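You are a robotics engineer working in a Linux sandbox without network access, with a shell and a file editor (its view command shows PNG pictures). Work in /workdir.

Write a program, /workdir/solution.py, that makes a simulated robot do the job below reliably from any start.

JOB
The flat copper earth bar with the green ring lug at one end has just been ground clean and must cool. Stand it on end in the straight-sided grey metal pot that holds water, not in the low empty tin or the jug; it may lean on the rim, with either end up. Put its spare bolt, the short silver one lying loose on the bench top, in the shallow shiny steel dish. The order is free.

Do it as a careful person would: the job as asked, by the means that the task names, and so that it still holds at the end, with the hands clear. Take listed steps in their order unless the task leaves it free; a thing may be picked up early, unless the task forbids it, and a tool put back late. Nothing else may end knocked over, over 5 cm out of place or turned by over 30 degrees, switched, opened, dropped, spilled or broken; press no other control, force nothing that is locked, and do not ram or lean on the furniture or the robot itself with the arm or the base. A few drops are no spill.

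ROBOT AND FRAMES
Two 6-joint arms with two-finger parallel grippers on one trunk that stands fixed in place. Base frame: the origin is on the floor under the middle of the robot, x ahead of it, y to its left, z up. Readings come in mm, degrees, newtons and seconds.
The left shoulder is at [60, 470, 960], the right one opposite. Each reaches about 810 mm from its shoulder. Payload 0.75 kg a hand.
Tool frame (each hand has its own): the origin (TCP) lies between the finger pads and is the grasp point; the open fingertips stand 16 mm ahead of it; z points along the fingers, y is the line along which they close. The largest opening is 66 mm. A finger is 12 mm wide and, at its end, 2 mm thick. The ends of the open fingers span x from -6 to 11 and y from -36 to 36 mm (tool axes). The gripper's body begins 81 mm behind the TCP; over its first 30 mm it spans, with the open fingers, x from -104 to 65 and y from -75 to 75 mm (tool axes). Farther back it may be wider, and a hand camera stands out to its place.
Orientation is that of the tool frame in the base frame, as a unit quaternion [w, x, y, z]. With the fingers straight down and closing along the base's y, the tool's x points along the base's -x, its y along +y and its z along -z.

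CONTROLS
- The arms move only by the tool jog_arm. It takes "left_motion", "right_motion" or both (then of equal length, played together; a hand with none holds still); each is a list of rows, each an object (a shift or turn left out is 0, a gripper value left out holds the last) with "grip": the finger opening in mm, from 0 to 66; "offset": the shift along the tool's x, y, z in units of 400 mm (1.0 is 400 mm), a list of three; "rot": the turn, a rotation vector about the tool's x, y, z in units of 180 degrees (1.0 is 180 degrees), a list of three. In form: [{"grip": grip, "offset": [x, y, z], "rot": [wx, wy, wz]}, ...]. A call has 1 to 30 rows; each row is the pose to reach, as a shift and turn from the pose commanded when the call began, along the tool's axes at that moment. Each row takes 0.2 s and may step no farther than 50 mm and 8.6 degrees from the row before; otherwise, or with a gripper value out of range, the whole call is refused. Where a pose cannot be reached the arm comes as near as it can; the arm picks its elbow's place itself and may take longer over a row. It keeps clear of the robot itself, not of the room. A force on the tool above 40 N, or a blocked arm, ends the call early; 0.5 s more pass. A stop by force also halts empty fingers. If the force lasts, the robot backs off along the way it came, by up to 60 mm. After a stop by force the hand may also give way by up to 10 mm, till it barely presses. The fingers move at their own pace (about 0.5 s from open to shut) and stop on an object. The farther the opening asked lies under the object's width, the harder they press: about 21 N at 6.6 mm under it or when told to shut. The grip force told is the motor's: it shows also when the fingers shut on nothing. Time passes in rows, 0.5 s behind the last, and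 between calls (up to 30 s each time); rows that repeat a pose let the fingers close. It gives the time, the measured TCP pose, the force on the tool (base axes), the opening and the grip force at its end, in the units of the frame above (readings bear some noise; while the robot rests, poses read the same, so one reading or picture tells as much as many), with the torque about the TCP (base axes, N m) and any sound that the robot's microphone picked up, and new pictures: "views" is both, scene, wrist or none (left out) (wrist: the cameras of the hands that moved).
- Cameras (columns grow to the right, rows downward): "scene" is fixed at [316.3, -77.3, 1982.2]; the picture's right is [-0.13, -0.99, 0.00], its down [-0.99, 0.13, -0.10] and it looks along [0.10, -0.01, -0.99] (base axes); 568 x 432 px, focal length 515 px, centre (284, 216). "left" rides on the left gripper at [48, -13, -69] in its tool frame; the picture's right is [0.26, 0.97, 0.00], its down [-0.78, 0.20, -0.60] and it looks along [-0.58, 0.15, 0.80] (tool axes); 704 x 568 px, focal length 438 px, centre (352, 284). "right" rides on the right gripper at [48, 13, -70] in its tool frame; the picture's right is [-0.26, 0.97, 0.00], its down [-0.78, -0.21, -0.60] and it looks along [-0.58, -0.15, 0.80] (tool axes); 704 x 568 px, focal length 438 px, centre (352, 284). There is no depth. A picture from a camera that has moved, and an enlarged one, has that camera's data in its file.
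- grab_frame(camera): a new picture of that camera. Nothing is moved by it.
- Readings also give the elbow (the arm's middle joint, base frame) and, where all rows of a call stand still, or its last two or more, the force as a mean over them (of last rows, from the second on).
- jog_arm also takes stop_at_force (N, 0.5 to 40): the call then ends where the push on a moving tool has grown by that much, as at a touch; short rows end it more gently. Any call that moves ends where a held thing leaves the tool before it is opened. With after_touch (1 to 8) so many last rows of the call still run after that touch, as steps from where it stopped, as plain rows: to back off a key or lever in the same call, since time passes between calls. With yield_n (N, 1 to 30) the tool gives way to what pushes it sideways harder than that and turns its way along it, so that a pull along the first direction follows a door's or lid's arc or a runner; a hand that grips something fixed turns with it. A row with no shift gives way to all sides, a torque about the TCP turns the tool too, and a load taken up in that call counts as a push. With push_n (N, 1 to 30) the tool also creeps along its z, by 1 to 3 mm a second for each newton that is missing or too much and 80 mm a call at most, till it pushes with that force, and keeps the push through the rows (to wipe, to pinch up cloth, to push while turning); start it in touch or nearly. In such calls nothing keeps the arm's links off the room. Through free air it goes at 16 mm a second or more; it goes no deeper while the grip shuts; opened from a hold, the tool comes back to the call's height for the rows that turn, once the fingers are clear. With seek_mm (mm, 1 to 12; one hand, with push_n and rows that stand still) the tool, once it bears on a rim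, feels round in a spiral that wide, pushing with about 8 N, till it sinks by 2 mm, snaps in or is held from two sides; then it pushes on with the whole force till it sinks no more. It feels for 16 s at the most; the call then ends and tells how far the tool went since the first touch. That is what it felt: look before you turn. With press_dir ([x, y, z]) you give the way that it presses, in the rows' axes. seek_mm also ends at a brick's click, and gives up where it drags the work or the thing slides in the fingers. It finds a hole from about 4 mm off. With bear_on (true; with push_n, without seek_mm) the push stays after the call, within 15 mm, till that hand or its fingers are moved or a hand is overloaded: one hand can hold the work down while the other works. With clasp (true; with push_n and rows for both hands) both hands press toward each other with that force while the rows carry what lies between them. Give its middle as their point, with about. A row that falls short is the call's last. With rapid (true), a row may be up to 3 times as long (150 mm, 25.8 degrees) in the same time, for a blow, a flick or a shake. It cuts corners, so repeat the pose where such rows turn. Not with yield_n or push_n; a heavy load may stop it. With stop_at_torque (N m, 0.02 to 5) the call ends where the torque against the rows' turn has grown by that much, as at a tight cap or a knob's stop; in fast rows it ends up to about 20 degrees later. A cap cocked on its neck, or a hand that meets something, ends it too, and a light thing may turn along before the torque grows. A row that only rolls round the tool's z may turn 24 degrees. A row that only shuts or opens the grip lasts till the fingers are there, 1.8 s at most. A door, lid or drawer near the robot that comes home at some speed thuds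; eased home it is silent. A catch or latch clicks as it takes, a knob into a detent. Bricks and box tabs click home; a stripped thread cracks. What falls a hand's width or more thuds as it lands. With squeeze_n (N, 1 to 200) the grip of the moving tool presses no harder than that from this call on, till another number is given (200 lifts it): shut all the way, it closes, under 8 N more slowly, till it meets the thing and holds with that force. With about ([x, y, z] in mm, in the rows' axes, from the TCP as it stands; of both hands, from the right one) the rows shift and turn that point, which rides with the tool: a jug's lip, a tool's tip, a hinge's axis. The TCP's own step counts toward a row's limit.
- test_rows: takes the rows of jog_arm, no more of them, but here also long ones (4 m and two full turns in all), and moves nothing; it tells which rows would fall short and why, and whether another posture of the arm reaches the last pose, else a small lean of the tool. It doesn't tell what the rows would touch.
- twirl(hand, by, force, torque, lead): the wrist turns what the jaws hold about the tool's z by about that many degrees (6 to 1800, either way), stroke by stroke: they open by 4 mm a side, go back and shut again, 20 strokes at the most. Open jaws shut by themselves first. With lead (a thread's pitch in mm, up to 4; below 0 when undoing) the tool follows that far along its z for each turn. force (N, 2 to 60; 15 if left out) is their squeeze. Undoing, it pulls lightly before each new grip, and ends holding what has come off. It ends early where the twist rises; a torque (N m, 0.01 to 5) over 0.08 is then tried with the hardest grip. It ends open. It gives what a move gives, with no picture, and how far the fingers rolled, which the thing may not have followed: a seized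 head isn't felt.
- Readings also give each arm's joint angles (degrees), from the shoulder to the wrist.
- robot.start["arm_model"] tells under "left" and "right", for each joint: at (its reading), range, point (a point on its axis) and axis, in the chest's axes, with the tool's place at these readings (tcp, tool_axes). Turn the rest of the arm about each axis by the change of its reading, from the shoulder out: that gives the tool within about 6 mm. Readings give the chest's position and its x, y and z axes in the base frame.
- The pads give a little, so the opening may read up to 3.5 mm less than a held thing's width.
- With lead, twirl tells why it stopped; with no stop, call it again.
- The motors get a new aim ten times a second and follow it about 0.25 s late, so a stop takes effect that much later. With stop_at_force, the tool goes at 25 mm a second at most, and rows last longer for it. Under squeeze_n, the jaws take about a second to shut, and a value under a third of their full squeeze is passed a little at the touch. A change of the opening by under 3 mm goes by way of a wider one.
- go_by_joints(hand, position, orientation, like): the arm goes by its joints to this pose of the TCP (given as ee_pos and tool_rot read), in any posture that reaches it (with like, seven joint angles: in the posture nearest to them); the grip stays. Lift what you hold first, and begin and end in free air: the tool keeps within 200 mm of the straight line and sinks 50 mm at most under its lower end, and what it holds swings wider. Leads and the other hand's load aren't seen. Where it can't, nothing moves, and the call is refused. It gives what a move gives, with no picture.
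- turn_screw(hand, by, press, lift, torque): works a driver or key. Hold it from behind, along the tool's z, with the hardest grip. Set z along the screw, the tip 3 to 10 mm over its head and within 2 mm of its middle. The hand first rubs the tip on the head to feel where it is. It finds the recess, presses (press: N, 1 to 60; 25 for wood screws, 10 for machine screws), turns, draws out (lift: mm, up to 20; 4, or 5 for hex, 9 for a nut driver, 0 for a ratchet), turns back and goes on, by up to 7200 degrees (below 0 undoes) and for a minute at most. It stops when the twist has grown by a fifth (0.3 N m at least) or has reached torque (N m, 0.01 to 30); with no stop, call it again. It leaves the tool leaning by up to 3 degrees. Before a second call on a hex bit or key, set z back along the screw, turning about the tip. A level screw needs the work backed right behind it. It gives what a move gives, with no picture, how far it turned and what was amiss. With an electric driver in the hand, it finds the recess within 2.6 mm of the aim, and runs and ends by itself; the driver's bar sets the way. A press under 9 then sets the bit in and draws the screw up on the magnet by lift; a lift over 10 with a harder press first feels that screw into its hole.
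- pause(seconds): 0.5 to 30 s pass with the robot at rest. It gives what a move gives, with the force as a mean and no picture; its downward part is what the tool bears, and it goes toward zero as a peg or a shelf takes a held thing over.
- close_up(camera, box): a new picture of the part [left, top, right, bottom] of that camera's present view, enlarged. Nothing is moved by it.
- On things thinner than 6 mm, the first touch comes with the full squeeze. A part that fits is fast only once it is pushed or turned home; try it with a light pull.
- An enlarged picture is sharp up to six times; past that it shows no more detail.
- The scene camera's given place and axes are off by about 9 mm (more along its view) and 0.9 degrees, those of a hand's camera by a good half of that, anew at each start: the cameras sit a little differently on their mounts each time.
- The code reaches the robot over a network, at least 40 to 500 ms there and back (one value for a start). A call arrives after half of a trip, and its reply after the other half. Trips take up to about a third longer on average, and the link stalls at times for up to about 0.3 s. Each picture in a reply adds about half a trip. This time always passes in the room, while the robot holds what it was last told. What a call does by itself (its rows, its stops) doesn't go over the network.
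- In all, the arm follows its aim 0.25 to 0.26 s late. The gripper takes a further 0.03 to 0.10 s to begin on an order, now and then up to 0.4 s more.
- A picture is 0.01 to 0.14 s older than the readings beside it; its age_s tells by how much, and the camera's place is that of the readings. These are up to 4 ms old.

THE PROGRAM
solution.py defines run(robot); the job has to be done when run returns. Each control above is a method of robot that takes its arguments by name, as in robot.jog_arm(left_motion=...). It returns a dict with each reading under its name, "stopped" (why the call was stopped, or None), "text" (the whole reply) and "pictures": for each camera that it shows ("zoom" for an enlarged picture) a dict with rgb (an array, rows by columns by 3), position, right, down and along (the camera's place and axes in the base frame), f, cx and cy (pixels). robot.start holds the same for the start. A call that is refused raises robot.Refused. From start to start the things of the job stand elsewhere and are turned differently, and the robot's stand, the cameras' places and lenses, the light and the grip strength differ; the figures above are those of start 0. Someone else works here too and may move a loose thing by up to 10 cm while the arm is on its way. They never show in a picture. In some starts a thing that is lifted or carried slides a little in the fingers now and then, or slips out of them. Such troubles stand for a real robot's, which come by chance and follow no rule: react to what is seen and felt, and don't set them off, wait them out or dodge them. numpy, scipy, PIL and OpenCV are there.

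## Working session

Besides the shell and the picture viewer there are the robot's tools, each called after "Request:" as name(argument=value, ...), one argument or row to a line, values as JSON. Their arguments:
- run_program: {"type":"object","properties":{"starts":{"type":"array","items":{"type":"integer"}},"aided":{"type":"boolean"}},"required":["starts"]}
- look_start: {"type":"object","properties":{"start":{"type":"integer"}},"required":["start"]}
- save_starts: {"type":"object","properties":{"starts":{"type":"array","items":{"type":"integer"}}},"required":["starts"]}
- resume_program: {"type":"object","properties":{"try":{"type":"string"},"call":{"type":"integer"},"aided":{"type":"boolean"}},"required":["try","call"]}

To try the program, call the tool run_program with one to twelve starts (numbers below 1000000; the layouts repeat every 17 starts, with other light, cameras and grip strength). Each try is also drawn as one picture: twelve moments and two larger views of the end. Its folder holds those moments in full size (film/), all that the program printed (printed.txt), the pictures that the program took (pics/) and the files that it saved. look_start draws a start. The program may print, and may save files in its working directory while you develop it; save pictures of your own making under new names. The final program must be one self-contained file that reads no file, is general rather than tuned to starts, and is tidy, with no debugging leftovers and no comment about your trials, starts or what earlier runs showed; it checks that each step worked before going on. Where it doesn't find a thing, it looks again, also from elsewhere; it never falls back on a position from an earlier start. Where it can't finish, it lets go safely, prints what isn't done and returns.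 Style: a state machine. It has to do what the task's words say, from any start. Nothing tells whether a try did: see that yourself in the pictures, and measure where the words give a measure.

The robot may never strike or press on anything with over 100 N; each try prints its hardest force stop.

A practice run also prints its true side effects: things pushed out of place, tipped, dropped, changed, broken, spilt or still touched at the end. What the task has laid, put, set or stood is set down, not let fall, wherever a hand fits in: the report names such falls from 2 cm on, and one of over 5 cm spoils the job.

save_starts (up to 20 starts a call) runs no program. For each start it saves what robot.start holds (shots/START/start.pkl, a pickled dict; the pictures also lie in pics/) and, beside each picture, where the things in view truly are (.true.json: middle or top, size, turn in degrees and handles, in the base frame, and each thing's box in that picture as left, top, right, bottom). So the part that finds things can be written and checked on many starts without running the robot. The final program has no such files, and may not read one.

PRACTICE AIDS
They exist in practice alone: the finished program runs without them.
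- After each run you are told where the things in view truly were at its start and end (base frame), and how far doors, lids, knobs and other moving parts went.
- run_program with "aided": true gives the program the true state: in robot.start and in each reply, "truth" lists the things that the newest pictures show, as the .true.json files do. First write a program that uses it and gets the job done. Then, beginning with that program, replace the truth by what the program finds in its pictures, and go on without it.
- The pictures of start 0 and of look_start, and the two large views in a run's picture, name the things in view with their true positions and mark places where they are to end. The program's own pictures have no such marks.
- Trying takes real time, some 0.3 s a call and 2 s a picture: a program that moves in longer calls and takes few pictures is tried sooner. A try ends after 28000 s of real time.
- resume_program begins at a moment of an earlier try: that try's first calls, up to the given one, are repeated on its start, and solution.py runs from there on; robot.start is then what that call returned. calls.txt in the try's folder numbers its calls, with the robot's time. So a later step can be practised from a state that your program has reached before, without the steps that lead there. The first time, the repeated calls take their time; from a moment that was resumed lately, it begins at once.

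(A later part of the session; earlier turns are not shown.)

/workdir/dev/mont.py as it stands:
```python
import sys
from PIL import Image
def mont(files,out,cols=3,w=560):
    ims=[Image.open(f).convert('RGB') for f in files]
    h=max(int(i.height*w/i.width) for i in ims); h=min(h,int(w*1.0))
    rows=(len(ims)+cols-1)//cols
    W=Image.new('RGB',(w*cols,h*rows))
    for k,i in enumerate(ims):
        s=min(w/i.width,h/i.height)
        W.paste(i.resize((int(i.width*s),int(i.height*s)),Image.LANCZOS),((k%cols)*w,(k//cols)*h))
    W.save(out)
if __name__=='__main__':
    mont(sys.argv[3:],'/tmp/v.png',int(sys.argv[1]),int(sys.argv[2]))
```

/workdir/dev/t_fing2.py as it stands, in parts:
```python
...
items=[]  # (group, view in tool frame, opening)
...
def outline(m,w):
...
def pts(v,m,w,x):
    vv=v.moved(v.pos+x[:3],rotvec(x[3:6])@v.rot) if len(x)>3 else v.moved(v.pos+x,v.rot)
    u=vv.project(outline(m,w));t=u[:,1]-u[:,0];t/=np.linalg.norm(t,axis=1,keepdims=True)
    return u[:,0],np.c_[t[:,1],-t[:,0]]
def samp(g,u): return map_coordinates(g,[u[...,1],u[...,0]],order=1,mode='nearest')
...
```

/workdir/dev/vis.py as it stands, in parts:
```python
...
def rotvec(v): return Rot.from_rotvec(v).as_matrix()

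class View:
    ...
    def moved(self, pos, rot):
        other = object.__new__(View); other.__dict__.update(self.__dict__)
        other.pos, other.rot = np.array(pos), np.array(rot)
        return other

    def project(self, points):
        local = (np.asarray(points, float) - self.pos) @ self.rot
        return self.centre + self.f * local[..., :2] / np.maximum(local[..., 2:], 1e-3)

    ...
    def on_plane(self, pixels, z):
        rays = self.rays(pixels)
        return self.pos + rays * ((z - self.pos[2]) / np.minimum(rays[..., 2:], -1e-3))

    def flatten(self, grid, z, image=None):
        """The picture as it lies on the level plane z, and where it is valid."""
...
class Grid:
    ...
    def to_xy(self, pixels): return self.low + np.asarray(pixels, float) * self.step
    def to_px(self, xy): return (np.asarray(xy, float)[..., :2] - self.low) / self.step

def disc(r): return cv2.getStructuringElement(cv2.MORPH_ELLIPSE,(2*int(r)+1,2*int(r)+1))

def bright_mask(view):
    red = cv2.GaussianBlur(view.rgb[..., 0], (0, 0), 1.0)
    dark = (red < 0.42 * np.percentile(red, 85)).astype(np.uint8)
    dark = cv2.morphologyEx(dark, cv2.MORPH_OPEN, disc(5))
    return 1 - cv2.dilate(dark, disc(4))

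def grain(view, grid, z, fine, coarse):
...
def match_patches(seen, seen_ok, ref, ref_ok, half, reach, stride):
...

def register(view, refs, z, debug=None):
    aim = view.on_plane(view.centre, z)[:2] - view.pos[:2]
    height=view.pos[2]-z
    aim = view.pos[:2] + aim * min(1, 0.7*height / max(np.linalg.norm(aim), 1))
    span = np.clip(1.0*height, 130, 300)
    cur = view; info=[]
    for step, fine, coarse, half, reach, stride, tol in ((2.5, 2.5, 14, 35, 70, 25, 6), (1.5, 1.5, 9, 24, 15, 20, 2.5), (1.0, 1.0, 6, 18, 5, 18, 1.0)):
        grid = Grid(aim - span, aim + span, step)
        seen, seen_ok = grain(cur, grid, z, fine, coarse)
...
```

```bash
cd /workdir/dev; cat > t_fing3.py <<'E'
exec(open('t_fing2.py').read().split("v=[i for")[0])
full=lambda f:np.array([f[0],16,f[1],f[2],f[3],f[4],f[5],f[6],0])
f=np.array([5,-5,16,-11,15,12,2.]);m=full(f)
grid=np.stack(np.meshgrid(np.arange(-12,13,1.5),np.arange(-12,13,1.5),np.arange(-12,13,3.)),-1).reshape(-1,3)
def coarse(v,m,w):
    im=cv2.GaussianBlur(np.log(v.rgb[...,0].astype(np.float32)+10),(0,0),1.5)
    P=outline(m,w);u=v.project(P[None]-grid[:,None,None]);t=u[:,:,1]-u[:,:,0];t/=np.linalg.norm(t,axis=-1,keepdims=True);n=np.stack([t[...,1],-t[...,0]],-1);u=u[:,:,0]
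    a,b=samp(im,u+5*n),samp(im,u-5*n)
    return grid[(np.clip(a-b,-.5,.7)-np.clip(b-4.4,0,1)).mean(1).argmax()]
G={}
for g,v,w in items:
    if g not in G: G[g]=np.r_[coarse(v,m,w),0,0,0]
keys=list(G)
def observe(v,w,x,rng):
    im=cv2.GaussianBlur(v.rgb[...,0].astype(np.float32),(0,0),.8)
    u,n=pts(v,m,w,x);o=np.arange(-rng,rng+.01,.25);q=u[:,None]+o[None,:,None]*n[:,None]
    gr=samp(im,q+n[:,None])-samp(im,q-n[:,None]);gr[samp(im,q-4*n[:,None])>95]=0
    k=gr.argmax(1);return q[np.arange(len(q)),k],gr.max(1)>14
rob=lambda r:r/np.sqrt(1+np.abs(r))
for it,rng in enumerate((20,12,6,4,3)):
    obs=[observe(v,w,G[g],rng) for g,v,w in items]
    def one(i,mm,x):
        g,v,w=items[i];q,ok=obs[i];u,n=pts(v,mm,w,x);return rob(((q-u)*n).sum(1)[ok]/.7)
    for rep in range(4):
        for k in keys:
            ids=[i for i,t in enumerate(items) if t[0]==k]
            G[k]=least_squares(lambda x:np.concatenate([one(i,m,x) for i in ids]+[x[:3]/4,x[3:]/.003]),G[k],x_scale='jac',max_nfev=8).x
        f=least_squares(lambda f:np.concatenate([one(i,full(f),G[t[0]]) for i,t in enumerate(items)]),f,max_nfev=5).x;m=full(f)
    print(m,np.median(np.abs(np.concatenate([one(i,m,G[t[0]]) for i,t in enumerate(items)])))*.7)
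X=np.array(list(G.values()));print(X[:,:3].mean(0),X[:,:3].std(0),np.abs(X[:,:3]).max(0),np.degrees(X[:,3:].std(0)))
print({k:G[k] for k in[(2,'left'),(5,'left'),(2,'right')]})
ims=[]
for i in (0,5,12,30,32,34):
    g,v,w=items[i];im=v.rgb[...,::-1].copy()
    for p in pts(v,m,w,G[g])[0]: cv2.circle(im,tuple(np.round(p).astype(int)),1,(0,0,255),-1)
    ims.append(im[100:420])
cv2.imwrite('/tmp/v.png',np.vstack([np.hstack(ims[k:k+2]) for k in(0,2,4)]))
E
time python3 t_fing3.py
```

```text
[ 7.54 16.   -3.99 19.75 -9.9  12.24 13.17  0.16  0.  ] 0.4830666383289271
[ 7.86 16.   -3.48 19.67 -9.19 12.6  11.79 -0.94  0.  ] 0.4397966553152621
[ 7.76 16.   -3.28 18.69 -8.77 12.92 10.73 -0.84  0.  ] 0.39568994315403594
[ 7.73 16.   -3.18 17.77 -8.46 13.07 10.19 -0.85  0.  ] 0.3645822312706644
[ 7.71 16.   -3.11 17.04 -8.27 13.13  9.95 -0.86  0.  ] 0.35038405865062255
[-1.98 -0.51  2.11] [3.75 3.19 4.63] [ 9.95  6.35 12.06] [0.37 0.1  0.28]
{(2, 'left'): array([ 1.22,  1.48, -0.68,  0.01,  0.  , -0.01]), (5, 'left'): array([ 2.35, -2.9 , -6.17,  0.01,  0.01, -0.  ]), (2, 'right'): array([-0.91, -3.79,  5.1 , -0.01,  0.  ,  0.  ])}
real	0m45.297s
user	0m37.716s
sys	0m11.457s
```

View /tmp/v.png

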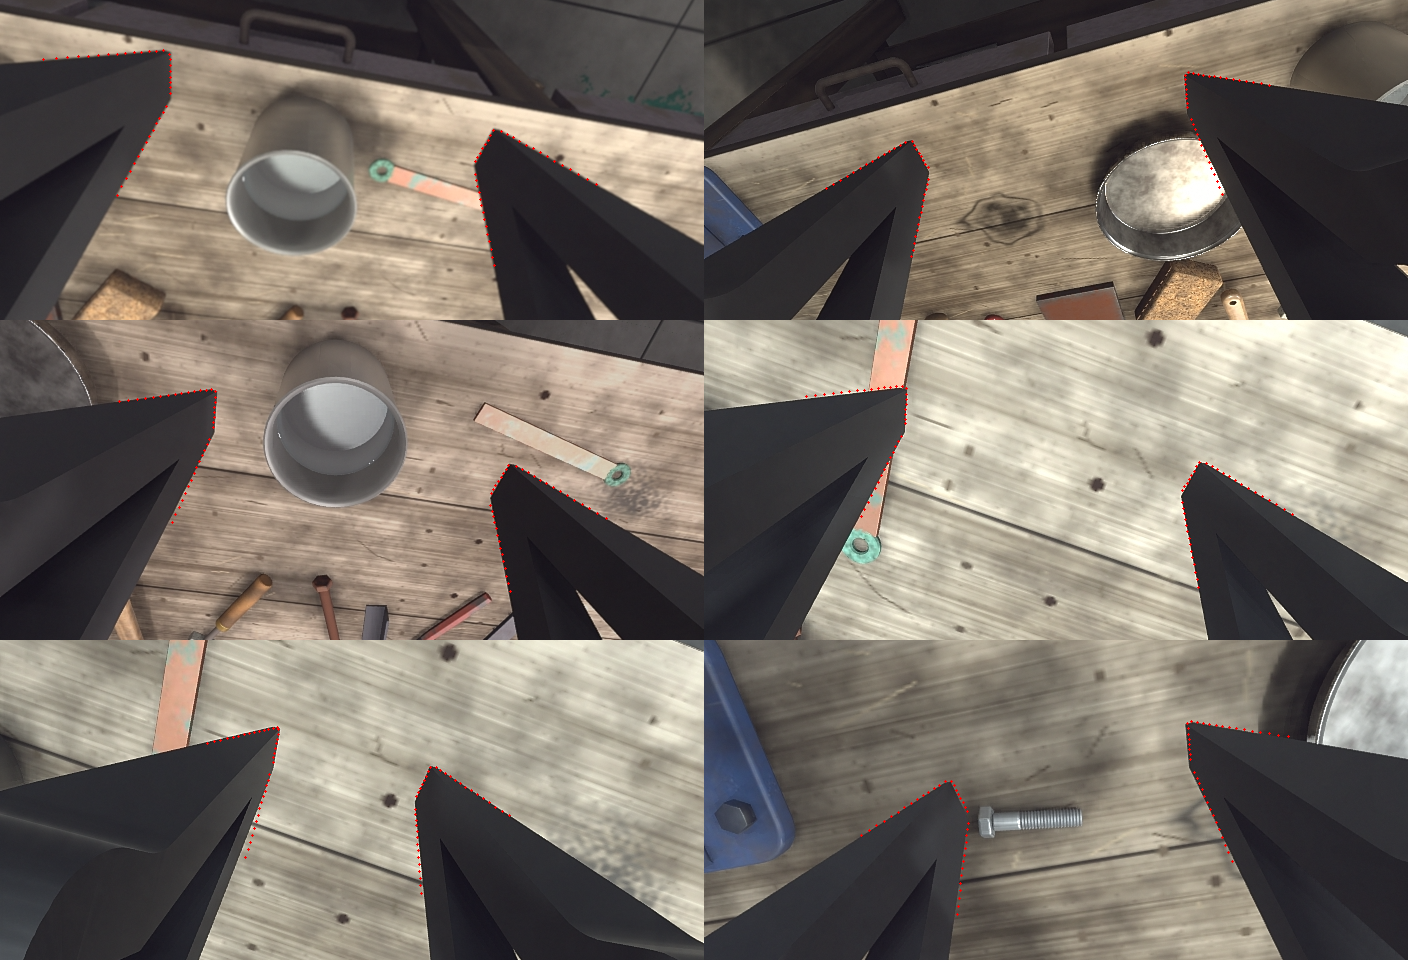

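```bash
cd /workdir/dev; python3 - <<'E'
s=open('t_fing3.py').read()
s=s.replace("full=lambda f:np.array([f[0],16,f[1],f[2],f[3],f[4],f[5],f[6],0])","""full=lambda f:f
def outline(m,w):
    ax,bx,cx,cy,dx,dy,th,y0=m
    segs=[]
    for s in(-1,1):
        P=np.array([[dx,s*(w/2+dy),-10],[ax,s*(w/2+th),16],[ax,s*(w/2+y0),16],[bx,s*(w/2+y0),16],[cx,s*(w/2+cy),-12]])
        for i,n in((0,14),(2,8),(3,14)):
            a,b=(P[i],P[i+1]) if s<0 else (P[i+1],P[i])
            t=np.linspace(.1,.9,n)[:,None]
            segs.append(np.stack([a+t*(b-a),a+(t+.01)*(b-a)],1))
    return np.concatenate(segs)""").replace("f=np.array([5,-5,16,-11,15,12,2.])","f=np.array([5,-5,-11,1.5,15,12,2.,0])")
s=s.replace("        f=least_squares(lambda f","""        mean=np.mean([G[k][:3] for k in keys],0)
        for k in keys: G[k][0]-=mean[0]
        f[[0,1,2,4]]-=mean[0]
        f=least_squares(lambda f""").replace("(20,12,6,4,3)","(20,12,8,6,6,4,4,3)")
open('t_fing4.py','w').write(s)
E
time python3 t_fing4.py
```

```text
[  9.07  -0.61 -10.59   2.2   14.31  13.27   1.87  -0.53] 0.22399035393474578
[  9.05  -0.57 -10.68   2.26  14.27  13.29   1.8   -0.54] 0.2097945019405349
[  9.01  -0.59 -10.65   2.26  14.27  13.26   1.9   -0.52] 0.20839045562409952
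[  9.    -0.61 -10.65   2.26  14.25  13.26   1.89  -0.51] 0.21222417212370434
[  8.98  -0.63 -10.65   2.27  14.24  13.24   1.9   -0.5 ] 0.213138821824398
[  8.98  -0.65 -10.64   2.26  14.23  13.23   1.89  -0.48] 0.21264743872872913
[  8.97  -0.67 -10.64   2.27  14.23  13.2    1.89  -0.47] 0.21176857989632064
[  8.98  -0.68 -10.64   2.27  14.22  13.21   1.83  -0.46] 0.2119767151927251
[ 0.   -0.47  2.94] [3.81 3.1  4.65] [ 8.23  6.39 12.59] [0.19 0.1  0.27]
{(2, 'left'): array([ 3.47,  1.  ,  0.27,  0.  ,  0.  , -0.  ]), (5, 'left'): array([ 4.65, -3.64, -5.23, -0.  ,  0.  ,  0.  ]), (2, 'right'): array([ 1.26, -3.61,  5.82, -0.  ,  0.  ,  0.  ])}
real	0m48.703s
user	0m58.494s
sys	0m2.488s
```

```bash
cd /workdir/dev; cat > t_zoom.py <<'E'
import pickle
from vis import *
L=pickle.load(open('../runs/002_start2/log.pkl','rb'))
z=View(L[1][1]['pictures']['zoom']);g=Grid([385,195],[595,265],0.2)
a,_=z.flatten(g,864)
z=View(L[2][1]['pictures']['zoom']);g=Grid([440,-405],[520,-335],0.2)
b,_=z.flatten(g,866)
im=np.hstack([a,b])[...,::-1].copy()
for x in range(0,im.shape[1],50): cv2.line(im,(x,0),(x,10),(0,0,255),1)
for y in range(0,im.shape[0],50): cv2.line(im,(0,y),(10,y),(0,0,255),1)
cv2.imwrite('/tmp/v.png',im)
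E
python3 t_zoom.py
```

```text
(no output)
```

View /tmp/v.png

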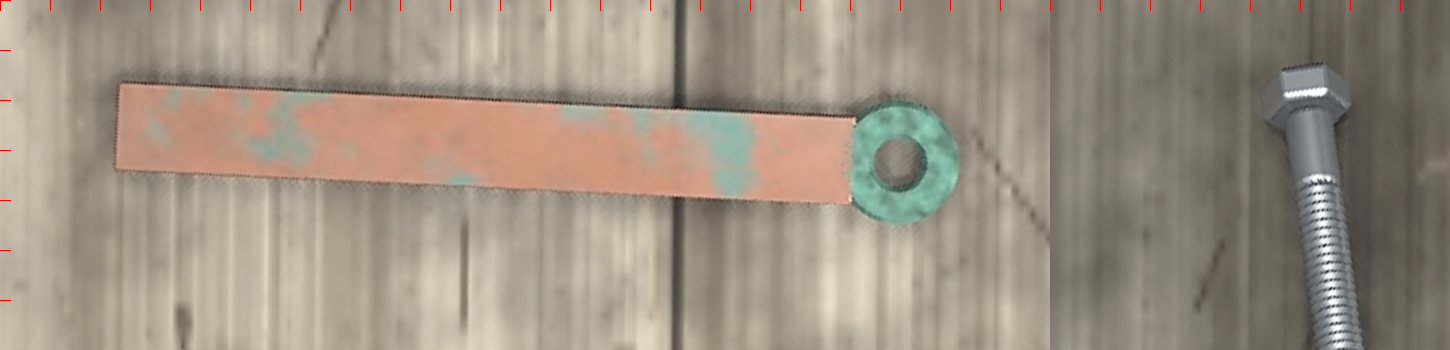

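```bash
cd /workdir/dev; cat > det.py <<'E'
from scipy.ndimage import map_coordinates
from scipy.optimize import minimize
BENCH_Z=860.0
def along(yaw): return np.array([np.cos(yaw), np.sin(yaw), 0.0])
def sample(image, pixels):
    return map_coordinates(image, [pixels[..., 1], pixels[..., 0]], order=1, mode="nearest")

class Top:
    """A view laid flat on one level, its colours told as differences from the wood around."""
    def __init__(self, view, grid, z):
        self.view, self.grid, self.z = view, grid, z
        rgb, self.valid = view.flatten(grid, z)
        self.rgb=rgb
        logs = np.log(rgb.astype(np.float32) + 10)
        self.light = logs.mean(2)
        tint = np.dstack([logs[..., 0] - logs[..., 1], logs[..., 1] - logs[..., 2]])
        self.lit = self.valid & (view.flatten(grid, z, bright_mask(view))[0] > 0)
        warm = self.lit & (tint.sum(2) >= np.percentile(tint.sum(2)[self.lit], 25)) if self.lit.any() else self.lit
        wood = np.median(tint[warm], 0) if warm.any() else np.zeros(2)
        weight = (np.exp(-((tint - wood) ** 2).sum(2) / 0.08 ** 2) * self.lit).astype(np.float32) + 1e-6
        tint -= self.smooth(tint * weight[..., None], 35) / self.smooth(weight, 35)[..., None]
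        self.red, self.yellow = tint[..., 0] * self.valid, tint[..., 1] * self.valid
        self.bright = self.light - self.smooth(self.light * weight, 35) / self.smooth(weight, 35)
    def smooth(self, image, mm):
        sigma = mm / self.grid.step
        if sigma < 6: return cv2.GaussianBlur(image, (0, 0), sigma)
        size = image.shape[1::-1]
        small = cv2.resize(image, tuple(max(int(s * 3 / sigma),2) for s in size), interpolation=cv2.INTER_AREA)
        return cv2.resize(cv2.GaussianBlur(small, (0, 0), 3), size, interpolation=cv2.INTER_LINEAR)
    def ring_mean(self, image, inner, outer):
        n = int(outer / self.grid.step) + 1
        radius = np.hypot(*np.mgrid[-n:n + 1, -n:n + 1]) * self.grid.step
        kernel = ((radius >= inner) & (radius <= outer)).astype(np.float32)
        return cv2.filter2D(image, -1, kernel / kernel.sum())
    def at(self, image, xy): return sample(image, self.grid.to_px(xy))
    def peaks(self, score, apart, least, most):
        top = (score >= cv2.dilate(score, disc(apart / self.grid.step))) & (score > least)
        rows, cols = np.nonzero(top)
        order = np.argsort(-score[rows, cols])[:most]
        return [(self.grid.to_xy([cols[i], rows[i]]), float(score[rows[i], cols[i]])) for i in order]

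def placed(shape, x, y, yaw):
    c, s = np.cos(yaw), np.sin(yaw)
    return np.stack([x + c * shape[..., 0] - s * shape[..., 1], y + s * shape[..., 0] + c * shape[..., 1]], -1)

def edge_contrast(top, points, normals, pose, gap):
    inner, outer = placed(points - gap * normals, *pose), placed(points + gap * normals, *pose)
    step = np.sqrt(sum((w * (top.at(c, inner) - top.at(c, outer))) ** 2 for c, w in ((top.red, 1), (top.yellow, 0.7), (top.bright, 0.3))))
    seen = top.at(top.lit.astype(np.float32), inner) * top.at(top.lit.astype(np.float32), outer)
    return np.tanh(step / 0.15) * seen, seen

def find_bar(view, low, high, step):
    top = Top(view, Grid(low, high, step), BENCH_Z + 4)
    green = np.clip(-top.red + np.minimum(top.yellow, 0), -0.1, 0.5) * top.lit
    score = top.ring_mean(green, 6, 12) - top.ring_mean(np.maximum(green,0), 15, 21)
    copper = np.clip(np.abs(top.red), 0, 0.2)*0.3+np.clip(top.red, 0, 0.2)*0.7
    found = []
    for ring, ringness in top.peaks(score, 15, 0.08, 6):
        yaws = np.radians(np.arange(0, 360, 1.0))[:, None, None]
        strip = np.stack(np.meshgrid(np.arange(16, 156, 4.0), [-15, -5, 0, 5, 15]), -1)
        values = top.at(copper, placed(strip, *ring, yaws))
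        contrast = (values[:, 1:4].mean(1) - values[:, [0, 4]].max(1)).mean(1)
        found.append((contrast.max() * ringness, ring, yaws.ravel()[contrast.argmax()], contrast.max(), ringness))
    if not found: return None
    _, ring, yaw, contrast, ringness = max(found, key=lambda f: f[0])
    if contrast<0.02: return None
    arc = np.radians(np.arange(70, 291, 15.0)); arc = np.c_[np.cos(arc), np.sin(arc)]
    run = np.arange(14, 158, 6.0)
    points = np.r_[12.5 * arc, np.c_[run, 0 * run + 9], np.c_[run, 0 * run - 9]]
    normals = np.r_[arc, [[0, 1]] * len(run), [[0, -1]] * len(run)]
    pose = np.r_[ring, yaw]; scale = np.array([1, 1, 0.01])
    for gap in (3, 1.5):
        r = minimize(lambda d: -edge_contrast(top, points, normals, pose + d * scale, max(gap,step*0.8))[0].mean(), np.zeros(3), method="Nelder-Mead",
                     options=dict(initial_simplex=np.r_[np.zeros((1, 3)), 1.5*np.eye(3)], xatol=0.05, fatol=1e-4))
        pose = pose + r.x * scale
    c,seen=edge_contrast(top, points, normals, pose, 2)
    return dict(ring=np.r_[pose[:2],BENCH_Z], yaw=pose[2], centre=np.r_[pose[:2],BENCH_Z]+73.5*along(pose[2]), contrast=contrast, ringness=ringness, edge=c.sum()/max(seen.sum(),1), seen=seen.mean())
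E
cat > t_bar.py <<'E'
import pickle,json,time
exec(open('vis.py').read()+open('det.py').read())
np.set_printoptions(precision=1,suppress=True,linewidth=150)
for s in range(17):
    d=pickle.load(open(f'../shots/{s}/start.pkl','rb'))
    t=json.load(open(f'../shots/{s}/pics/000_scene.true.json'))['things'][0]
    sc=View(d['pictures']['scene']);w,_=register(View(d['pictures']['left']),[sc],860)
    o=[]
    for v in(sc,w):
        t0=time.time();b=find_bar(v,[200,-650],[850,700],1.5)
        o.append('None' if b is None else f"{b['centre'][:2]-t['centre'][:2]} {(np.degrees(b['yaw'])-t['yaw'])%360-180:.1f} c={b['contrast']:.2f} r={b['ringness']:.2f} e={b['edge']:.2f} s={b['seen']:.2f} {time.time()-t0:.1f}s")
    print(s,' | '.join(o))
E
python3 t_bar.py
```

```text
0 [-8.3  1.3] -0.5 c=0.14 r=0.23 e=0.64 s=1.00 0.5s | [-8.9  0.2] -0.4 c=0.07 r=0.30 e=0.75 s=0.73 0.5s
1 [  2.3 -21.5] 0.0 c=0.14 r=0.24 e=0.63 s=1.00 0.7s | None
2 [ 5.2 -1.7] 0.5 c=0.15 r=0.25 e=0.71 s=1.00 0.6s | [ 2.9 -1.7] 0.4 c=0.07 r=0.26 e=0.71 s=1.00 0.5s
3 [ 2.5 13. ] -0.9 c=0.13 r=0.26 e=0.61 s=1.00 0.5s | [ 3.6 11.8] -2.8 c=0.02 r=0.30 e=0.79 s=0.52 0.4s
4 [-12.4   1. ] -1.0 c=0.14 r=0.23 e=0.63 s=1.00 0.4s | None
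5 [6.1 1.4] -0.2 c=0.14 r=0.26 e=0.70 s=1.00 0.5s | None
6 [11.1 -0. ] -0.5 c=0.14 r=0.24 e=0.69 s=1.00 0.8s | [11.1  1.1] -0.5 c=0.13 r=0.29 e=0.85 s=0.78 0.5s
7 [-20.4 -13. ] 0.9 c=0.14 r=0.24 e=0.67 s=0.96 0.5s | [-23.3  -9.6] -1.6 c=0.05 r=0.31 e=0.89 s=0.48 0.7s
8 [-16.7   7. ] 0.8 c=0.04 r=0.25 e=0.57 s=1.00 0.5s | None
9 [ 4.7 10.2] -0.4 c=0.15 r=0.26 e=0.68 s=1.00 0.4s | [ 3.8 10.2] -0.4 c=0.05 r=0.29 e=0.74 s=1.00 0.4s
10 [-3.5  8. ] 0.1 c=0.11 r=0.23 e=0.64 s=1.00 0.7s | None
11 [-6.5 -3.9] 1.1 c=0.10 r=0.19 e=0.55 s=1.00 0.6s | [-6.6 -5. ] 0.7 c=0.06 r=0.31 e=0.88 s=0.69 0.5s
12 [7.2 9. ] -0.5 c=0.15 r=0.26 e=0.68 s=1.00 0.5s | None
13 [  0.8 -40.5] -0.7 c=0.10 r=0.24 e=0.63 s=1.00 0.5s | [  0.8 -39.6] -0.2 c=0.11 r=0.28 e=0.76 s=1.00 0.4s
14 [123.2 -14.1] 101.5 c=0.07 r=0.24 e=0.55 s=1.00 0.5s | None
15 [11.5 14.6] -0.2 c=0.11 r=0.24 e=0.65 s=1.00 0.4s | None
16 [-11.9  -7.3] -0.3 c=0.15 r=0.23 e=0.67 s=1.00 0.4s | None
```

```bash
cd /workdir/dev; python3 - <<'E'
s=open('vis.py').read()
s=s[:s.index('def register')]
s+='''
def register(view, refs, z, rough=True):
    height = view.pos[2] - z
    aim = view.on_plane(view.centre - [0, 60], z)[:2] - view.pos[:2]
    aim = view.pos[:2] + aim * min(1, 1.0 * height / max(np.linalg.norm(aim), 1))
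    span = np.clip(1.0 * height, 80, 300)
    k = np.clip(span / 200, 0.6, 1.3)
    stages = ((2.5, 14, 35, 70, 25, 6), (1.5, 9, 24, 15, 20, 2.5), (1.0, 6, 18, 5, 18, 1.0))
    cur = view; info = []
    for step, coarse, half, reach, stride, tol in stages[0 if rough else 1:]:
        step, coarse, half, stride = k * step, k * coarse, k * half, k * stride
        grid = Grid(aim - span, aim + span, step)
        seen, seen_ok = grain(cur, grid, z, step, coarse)
        ref, ref_ok = np.zeros_like(seen), np.zeros_like(seen)
        for other in refs:
            g, ok = grain(other, grid, z, step, coarse)
            ref, ref_ok = np.where(ok > 0, g, ref), np.maximum(ref_ok, ok)
        m = match_patches(seen, seen_ok, ref, ref_ok, int(half / step), int(k * reach / step), int(stride / step))
        if len(m) < 10: return None, info + [len(m)]
        here, there = grid.to_xy(m[:, :2]), grid.to_xy(m[:, 2:4])
        pixels = cur.project(np.c_[here, np.full(len(m), z)])
        _, good = cv2.estimateAffinePartial2D(here, there, method=cv2.RANSAC, ransacReprojThreshold=1.5 * tol + 1)
        good = good.ravel() > 0
        def pose(x): return view.moved(view.pos + x[:3], rotvec(x[3:]) @ view.rot)
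        def miss(x): return pose(x).on_plane(pixels, z)[:, :2] - there
        x = np.r_[cur.pos - view.pos, Rot.from_matrix(cur.rot @ view.rot.T).as_rotvec()]
        for _ in range(3):
            x = least_squares(lambda x: np.r_[miss(x)[good].ravel() / (0.5 * tol), x[:3] / 30, x[3:] / 0.1], x, loss='cauchy', x_scale=[1,1,1,.005,.005,.005]).x
            err = np.linalg.norm(miss(x), axis=1); good = err < 1.5 * tol
        cur = pose(x); info.append((len(m), int(good.sum()), round(float(np.median(err)), 2)))
        if good.sum() < 10: return None, info
    return cur, info
'''
open('vis.py','w').write(s)
E
cat > hand.py <<'E'
import pickle
from collections import namedtuple
np.set_printoptions(precision=1,suppress=True,linewidth=170)
Pose = namedtuple("Pose", "p R")
UP = np.array([0.0, 0.0, 1.0])
DOWN_R = np.diag([-1.0, 1.0, -1.0])
LOG=[]
def turn_z(a): return rotvec([0, 0, a])
def tool_axes(heading, tilt): return turn_z(heading) @ rotvec([0, -tilt, 0]) @ DOWN_R
def wrap(a): return (a + np.pi) % (2 * np.pi) - np.pi
def log_rot(R): return Rot.from_matrix(R).as_rotvec()
def split(R):
    q = Rot.from_matrix(R @ DOWN_R.T).as_quat()
    heading = 2 * np.arctan2(q[2], q[3])
    return heading, log_rot(turn_z(-heading) @ R @ DOWN_R.T)

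def finger_outline(opening):
    segs = []
    for s in (-1, 1):
        corners = np.array([[14.2, 13.2, -10], [9.0, 1.8, 16], [9.0, -0.5, 16], [-0.7, -0.5, 16], [-10.6, 2.3, -12]])
        corners[:, 1] = s * (corners[:, 1] + opening / 2)
        for i, n in ((0, 14), (2, 8), (3, 14)):
            a, b = (corners[i], corners[i + 1])[::-s]
            t = np.linspace(0.1, 0.9, n)[:, None]
            segs.append(np.stack([a + t * (b - a), a + (t + 0.01) * (b - a)], 1))
    return np.concatenate(segs)

def fit_mount(view, opening):
    outline = finger_outline(opening)
    level = np.log(view.rgb[..., 0].astype(np.float32) + 10)
    def score(shifts, image, gap):
        u = view.project(outline[None] - np.atleast_2d(shifts)[:, None, None])
        t = u[:, :, 1] - u[:, :, 0]
        n = t[..., ::-1] * [1, -1] / np.linalg.norm(t, axis=-1, keepdims=True)
        outer, inner = sample(image, u[:, :, 0] + gap * n), sample(image, u[:, :, 0] - gap * n)
        return (np.clip(outer - inner, -0.5, 1.0) - np.clip(inner - 4.6, 0, 1)).mean(1)
    steps = np.arange(-15, 15.1, 1.5)
    shifts = np.stack(np.meshgrid(steps, steps, np.arange(-15, 19, 3.0)), -1).reshape(-1, 3)
    best = shifts[score(shifts, cv2.GaussianBlur(level, (0, 0), 2), 5).argmax()]
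    for gap in (2.5, 1.0):
        image = cv2.GaussianBlur(np.exp(level), (0, 0), gap * 0.8); image=np.log(image) if gap>2 else image/100+3.5
        r = minimize(lambda x: -score(x, image, gap)[0], best, method="Nelder-Mead", options=dict(initial_simplex=best + np.r_[np.zeros((1, 3)), np.eye(3)], xatol=0.03))
        best = r.x
    return best, score(best, cv2.GaussianBlur(level, (0, 0), 1), 3)[0]

class Hand:
    def __init__(self, robot, side):
        self.robot, self.side = robot, side
        self.note(robot.start)
        self.order = self.read
        self.shift, self.twist, self.mount = np.zeros(3), np.eye(3), None
        self.shoulder = np.array(robot.start["arm_model"][side]["point"][1]) + robot.start["chest position"]
        self.known=False
    def note(self, reply, tag=''):
        w, x, y, z = reply[self.side + "_tool_rot"]
        self.read = Pose(np.array(reply[self.side + "_ee_pos"], float), Rot.from_quat([x, y, z, w]).as_matrix())
        self.opening = reply[self.side + "_grip_width"]
        self.reply = reply; LOG.append((tag,reply))
    @property
    def pose(self): return Pose(self.read.p + self.shift, self.twist @ self.read.R)
    def as_read(self, pose): return Pose(pose.p - self.shift, self.twist.T @ pose.R)
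    def bearing(self, pose):
        heading, swing = split(pose.R)
        wrist = pose.p - 200 * pose.R[:, 2] - self.shoulder
        radial = np.arctan2(wrist[1], wrist[0])
        return radial + wrap(heading - radial), swing
    def path(self, a, b, step, turn):
        (h0, s0), (h1, s1) = self.bearing(a), self.bearing(b)
        n = int(np.ceil(max(np.linalg.norm(b.p - a.p) / step, (abs(h1 - h0) + np.linalg.norm(s1 - s0)) / np.radians(turn), 1)))
        return [Pose(a.p + t * (b.p - a.p), turn_z(h0 + t * (h1 - h0)) @ rotvec(s0 + t * (s1 - s0)) @ DOWN_R) for t in np.arange(1, n + 1) / n]
    def play(self, poses, grip=None, tag='', **options):
        while poses:
            part, poses = poses[:30], poses[30:]
            rows = [{"offset": (self.order.R.T @ (q.p - self.order.p) / 400).tolist(), "rot": (log_rot(self.order.R.T @ q.R) / np.pi).tolist()} for q in part]
            if grip is not None: rows[0]["grip"] = float(grip)
            self.note(self.robot.jog_arm(**{self.side + "_motion": rows}, **options),tag)
            self.order = self.read if self.reply["stopped"] else part[-1]
            d=self.reply;k=self.side
            print(f"{tag:8s} t={d['time_s']:.0f} true={self.pose.p} lag={self.read.p-self.order.p} F={d[k+'_ft_force']} w={self.opening} gf={d[k+'_finger_force']} q={np.delete(d[k+'_joint angles'],2).round()}",[l[:200] for l in d['text'].split('\n') if not l.startswith(('left_','right_','time_s','chest')) and 'joints allow' not in l])
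    def move(self, target, step=40, turn=8, **options):
        self.play(self.path(self.order, self.as_read(target), step, turn), **options)
    def nudge(self, target, step=20, turn=5, **options):
        now = self.pose
        goal = Pose(self.order.p + target.p - now.p, self.twist.T @ target.R @ self.read.R.T @ self.order.R)
        self.play(self.path(self.order, goal, step, turn), **options)
    def look(self, refs):
        self.note(self.robot.grab_frame(camera=self.side) if self.side not in self.reply['pictures'] else self.reply,'look')
        given = View(self.reply["pictures"][self.side])
        local = given.moved(self.read.R.T @ (given.pos - self.read.p), self.read.R.T @ given.rot)
        if self.mount is None:
            self.mount, q = fit_mount(local, self.opening); print('mount', self.mount, round(q,2))
        local.pos = local.pos + self.mount
        now = self.pose
        guess = given.moved(now.p + now.R @ local.pos, now.R @ local.rot)
        view, info = register(guess, refs, BENCH_Z, not self.known)
        if view is None: print('  reg failed', info); return guess
        R = view.rot @ local.rot.T
        self.shift, self.twist = view.pos - R @ local.pos - self.read.p, R @ self.read.R.T
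        self.known=True
        print('  reg', self.shift, np.degrees(log_rot(self.twist)), info, 'pose',self.pose.p)
        return view
def zoom(robot, view, point, radius):
    centre = view.project(point); r = radius * view.f / ((point - view.pos) @ view.rot[:, 2])
    half=np.array([r*view.size[0]/view.size[1],r]); centre=np.clip(centre,half,view.size-half)
    box = np.r_[np.maximum(centre - half, 0), np.minimum(centre + half, view.size)]
    o=robot.close_up(camera="scene", box=[int(round(b)) for b in box]); LOG.append(('zoom',o))
    return View(o["pictures"]["zoom"])
def dump():
    pickle.dump(LOG,open('log.pkl','wb')); print(' '*1500)
def truth(d,name='copper earth bar'):
    t=[t for t in d.get('truth',[]) if t['name']==name]
    return {k:t[0][k] for k in('centre','yaw','tilt','foot_top_z')} if t else None
E
cat > x3.py <<'E'
PHI,INSET=30,35
def run(robot):
    H=Hand(robot,'left');sc=View(robot.start['pictures']['scene'])
    bar=find_bar(sc,[200,-650],[850,700],1.5)
    z=zoom(robot,sc,bar['centre'],160);refs=[sc,z]
    bar=find_bar(z,bar['centre']-130,bar['centre']+130,0.7);print(bar)
    yaw=bar['yaw']
    if along(yaw)@np.array([1,-.7,0])<0: yaw+=np.pi
    spot=bar['centre']-along(yaw)*(86-INSET)
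    R=tool_axes(yaw,np.radians(PHI));TIP=np.array([9,0,16.])
    at=lambda h:Pose(spot+UP*h-R@TIP,R)
    H.move(Pose(spot+UP*150,tool_axes(yaw,0)),tag='over',views='wrist');H.look(refs)
    H.move(at(45),grip=36,tag='near',views='wrist');H.look(refs)
    H.nudge(at(14),tag='close',views='wrist');H.look(refs)
    H.nudge(at(6),tag='6',views='wrist');H.look(refs)
    for i in range(12):
        z0=H.read.p[2];H.play([Pose(H.order.p-UP*2,H.order.R)]*2,tag='step')
        print('     tip height',(H.pose.p+H.pose.R@TIP)[2]-860)
        if z0-H.read.p[2]<0.5: break
    H.play([H.order],tag='down',views='wrist');H.look(refs)
    H.play([H.order]*3,grip=0,tag='shut',views='wrist')
    H.move(at(25),step=8,tag='lift',views='both');print(truth(H.reply))
    H.move(at(100),step=20,tag='lift',views='both');print(truth(H.reply))
    H.note(robot.pause(seconds=10))
    H.play([H.order],tag='wait',views='both');print(truth(H.reply))
    H.move(Pose(spot+UP*200,tool_axes(yaw,0)),step=20,turn=5,tag='turn',views='both');print(truth(H.reply))
    dump()
E
cat vis.py det.py hand.py x3.py > ../solution.py
```

```text
(no output)
```

Request:
run_program(
  starts=[2],
  aided=true,
)

```text
start 2: the program ran to its end; ended at 33 s after 13 calls; force stops 0; side effects: none; picture: runs/004_start2/film.png
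truly, at the start (base frame, mm): copper earth bar middle [486.0, 226.0, 862.0], turned 2.0 degrees; quench pot middle [549.0, 103.0, 910.0], turned -175.0 degrees; bolt middle [482.0, -366.0, 868.0], turned 81.0 degrees; steel parts dish middle [470.0, -163.0, 881.0], turned -37.0 degrees
truly, at the end (base frame, mm): copper earth bar middle [484.0, 236.0, 862.0], turned -3.0 degrees; quench pot middle [549.0, 103.0, 910.0], turned -175.0 degrees; bolt middle [482.0, -366.0, 868.0], turned 81.0 degrees; steel parts dish middle [470.0, -163.0, 881.0], turned -37.0 degrees; long rusty bolt middle [705.0, 218.0, 870.0], turned 18.0 degrees; tool drawer middle [533.0, 87.0, 753.0], slid to 0.0 (shut 0.0, open 320.0); wheel dresser middle [701.0, 100.0, 869.0], turned -29.0 degrees; sanding block middle [675.0, -75.0, 875.0], turned -32.0 degrees
truly, parts that move: tool drawer slides from 0 (shut) to 320 (open) mm: 0 at the start, 0 to 0 on the way, 0 at the end
6 true=[440.2 218.5 890.6] lag=[ 1.5 -3.6 11.3] F=[-4.0, 3.9, 10.7] w=0.1 gf=17.3 q=[ 45.  15. 112. -44.  39.  72.] []
lift     t=17 true=[435.6 222.4 891.2] lag=[ -3.2   0.8 -12.2] F=[1.2, 0.3, -8.8] w=0.1 gf=17.2 q=[ 44.  14. 112. -41.  42.  68.] []
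{'centre': [484.0, 236.0, 862.0], 'yaw': -3.0, 'tilt': 0, 'foot_top_z': [860.0, 864.0]}
lift     t=19 true=[439.2 221.9 964.6] lag=[  0.4   0.3 -13.8] F=[0.7, -1.0, -7.8] w=0.1 gf=17.4 q=[ 44.   8. 105. -34.  52.  57.] []
{'centre': [484.0, 236.0, 862.0], 'yaw': -3.0, 'tilt': 0, 'foot_top_z': [860.0, 864.0]}
wait     t=30 true=[440.  221.7 968.8] lag=[ 1.2  0.1 -9.6] F=[2.9, -3.2, -4.6] w=0.1 gf=17.5 q=[ 44.   8. 105. -33.  52.  57.] []
{'centre': [484.0, 236.0, 862.0], 'yaw': -3.0, 'tilt': 0, 'foot_top_z': [860.0, 864.0]}
turn     t=32 true=[ 436.8  223.  1061.8] lag=[-2.2  1.4  1.8] F=[-14.9, 10.0, -7.7] w=0.1 gf=17.1 q=[36. 18. 66. -7. 97. 33.] []
{'centre': [484.0, 236.0, 862.0], 'yaw': -3.0, 'tilt': 0, 'foot_top_z': [860.0, 864.0]}
```

```bash
cd /workdir; d=$(ls -d runs/*_start2 | tail -1); cut -c1-260 $d/printed.txt; cd $d/pics; python3 /workdir/dev/mont.py 3 540 $(ls *_left.png | tail -6)
```

```text
{'ring': array([563.4, 227.4, 860. ]), 'yaw': np.float64(3.187914538595156), 'centre': array([490., 224., 860.]), 'contrast': np.float32(0.15634339), 'ringness': 0.30378952622413635, 'edge': np.float32(0.8745657), 'seen': np.float32(1.0)}
over     t=4 true=[ 438.4  219.9 1014. ] lag=[-0.6 -1.7  4. ] F=[-0.3, 0.5, 4.2] w=65.8 gf=0.1 q=[33. 18. 74.  0. 87. 36.] []
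mount [3.6 0.8 0.5] 0.7
  reg [ 3.9 -5.6  3.3] [-7.6  2.5  4.9] [(62, 60, 1.2), (121, 117, 0.29), (147, 133, 0.14)] pose [ 442.3  214.3 1017.3]
near     t=9 true=[439.2 220.7 914.9] lag=[ 0.4 -0.9 -8.5] F=[11.0, -9.7, -2.8] w=36.1 gf=0.1 q=[ 44.  13. 109. -38.  45.  64.] []
  reg failed [8]
close    t=11 true=[438.5 222.  904. ] lag=[ 0.1 -0.5  3.1] F=[0.9, -1.6, 3.5] w=36.1 gf=0.0 q=[ 44.  13. 113. -44.  40.  71.] []
  reg failed [5]
6        t=12 true=[438.4 221.4 891. ] lag=[-0.3 -0.7  9.7] F=[-8.4, 5.7, 9.6] w=35.8 gf=0.0 q=[ 44.  14. 113. -44.  40.  72.] []
  reg failed [6]
step     t=13 true=[439.6 220.7 890.8] lag=[ 0.9 -1.4 11.5] F=[-9.5, 9.9, 12.5] w=35.4 gf=0.0 q=[ 44.  15. 113. -45.  40.  72.] []
     tip height 12.415826215353036
down     t=14 true=[439.7 220.5 890.8] lag=[ 1.  -1.6 11.5] F=[-9.5, 8.0, 11.7] w=35.4 gf=0.1 q=[ 44.  15. 113. -45.  40.  72.] []
  reg failed [4]
shut     t=16 true=[440.2 218.5 890.6] lag=[ 1.5 -3.6 11.3] F=[-4.0, 3.9, 10.7] w=0.1 gf=17.3 q=[ 45.  15. 112. -44.  39.  72.] []
lift     t=17 true=[435.6 222.4 891.2] lag=[ -3.2   0.8 -12.2] F=[1.2, 0.3, -8.8] w=0.1 gf=17.2 q=[ 44.  14. 112. -41.  42.  68.] []
{'centre': [484.0, 236.0, 862.0], 'yaw': -3.0, 'tilt': 0, 'foot_top_z': [860.0, 864.0]}
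lift     t=19 true=[439.2 221.9 964.6] lag=[  0.4   0.3 -13.8] F=[0.7, -1.0, -7.8] w=0.1 gf=17.4 q=[ 44.   8. 105. -34.  52.  57.] []
{'centre': [484.0, 236.0, 862.0], 'yaw': -3.0, 'tilt': 0, 'foot_top_z': [860.0, 864.0]}
wait     t=30 true=[440.  221.7 968.8] lag=[ 1.2  0.1 -9.6] F=[2.9, -3.2, -4.6] w=0.1 gf=17.5 q=[ 44.   8. 105. -33.  52.  57.] []
{'centre': [484.0, 236.0, 862.0], 'yaw': -3.0, 'tilt': 0, 'foot_top_z': [860.0, 864.0]}
turn     t=32 true=[ 436.8  223.  1061.8] lag=[-2.2  1.4  1.8] F=[-14.9, 10.0, -7.7] w=0.1 gf=17.1 q=[36. 18. 66. -7. 97. 33.] []
{'centre': [484.0, 236.0, 862.0], 'yaw': -3.0, 'tilt': 0, 'foot_top_z': [860.0, 864.0]}
                                                                                                                                                                                                                                                                    
```

View /tmp/v.png

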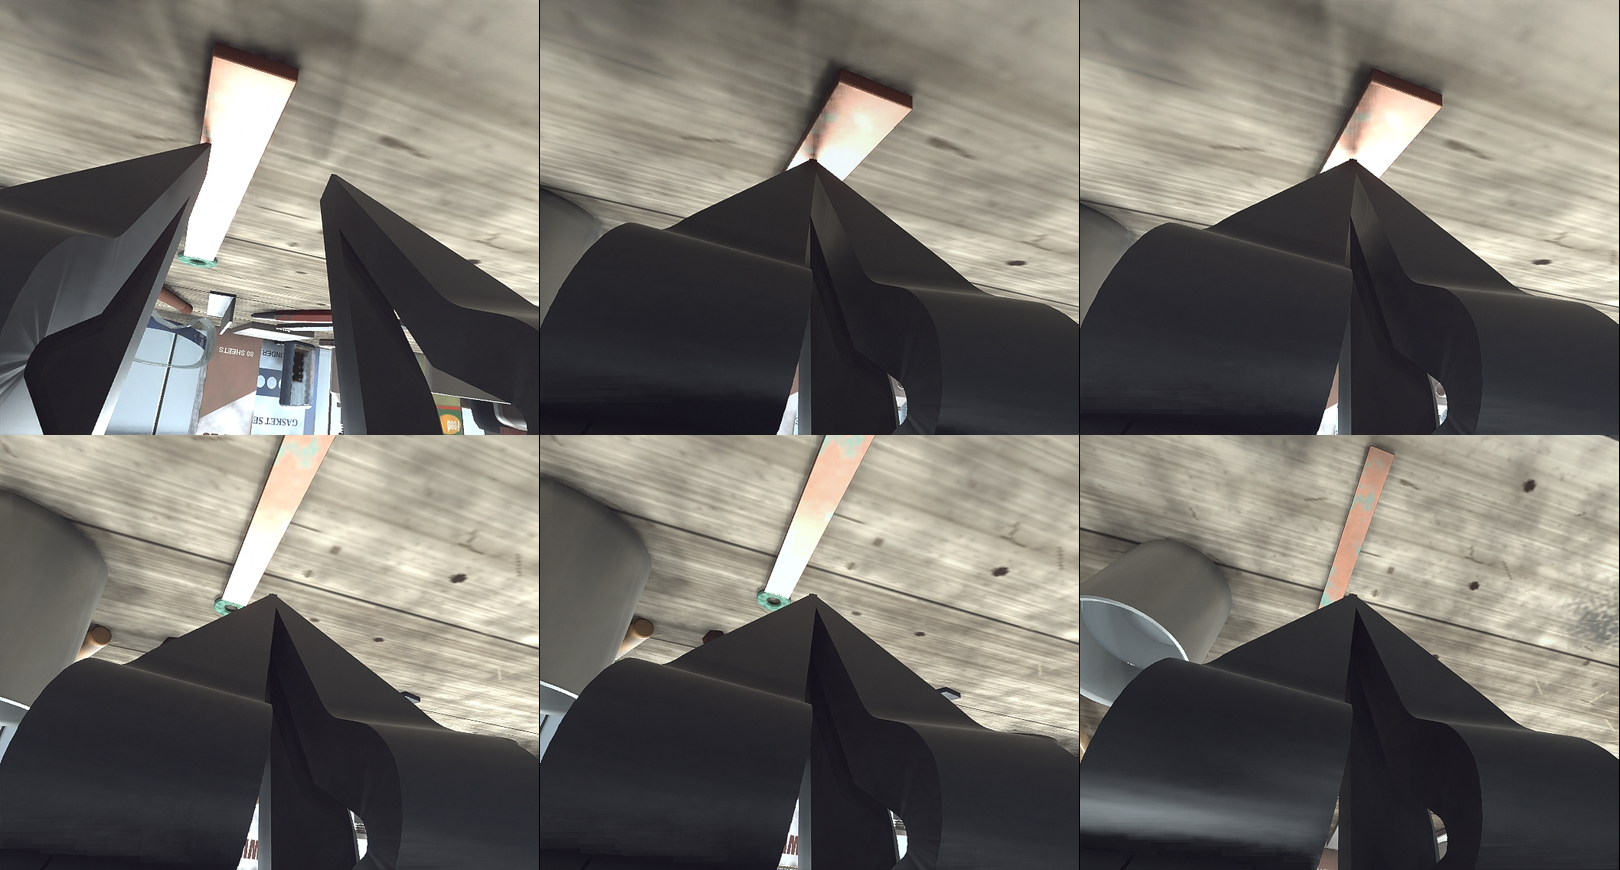

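```bash
cd /workdir/runs/004_start2/pics; ls *_left.png; python3 - <<'E'
import sys,glob;sys.path.insert(0,'/workdir/dev')
from mont import mont
mont(sorted(glob.glob('*_left.png'))[1:4],'/tmp/v2.png',3,540)
E
```

```text
000_left.png
002_left.png
003_left.png
005_left.png
006_left.png
008_left.png
009_left.png
011_left.png
012_left.png
015_left.png
016_left.png
```

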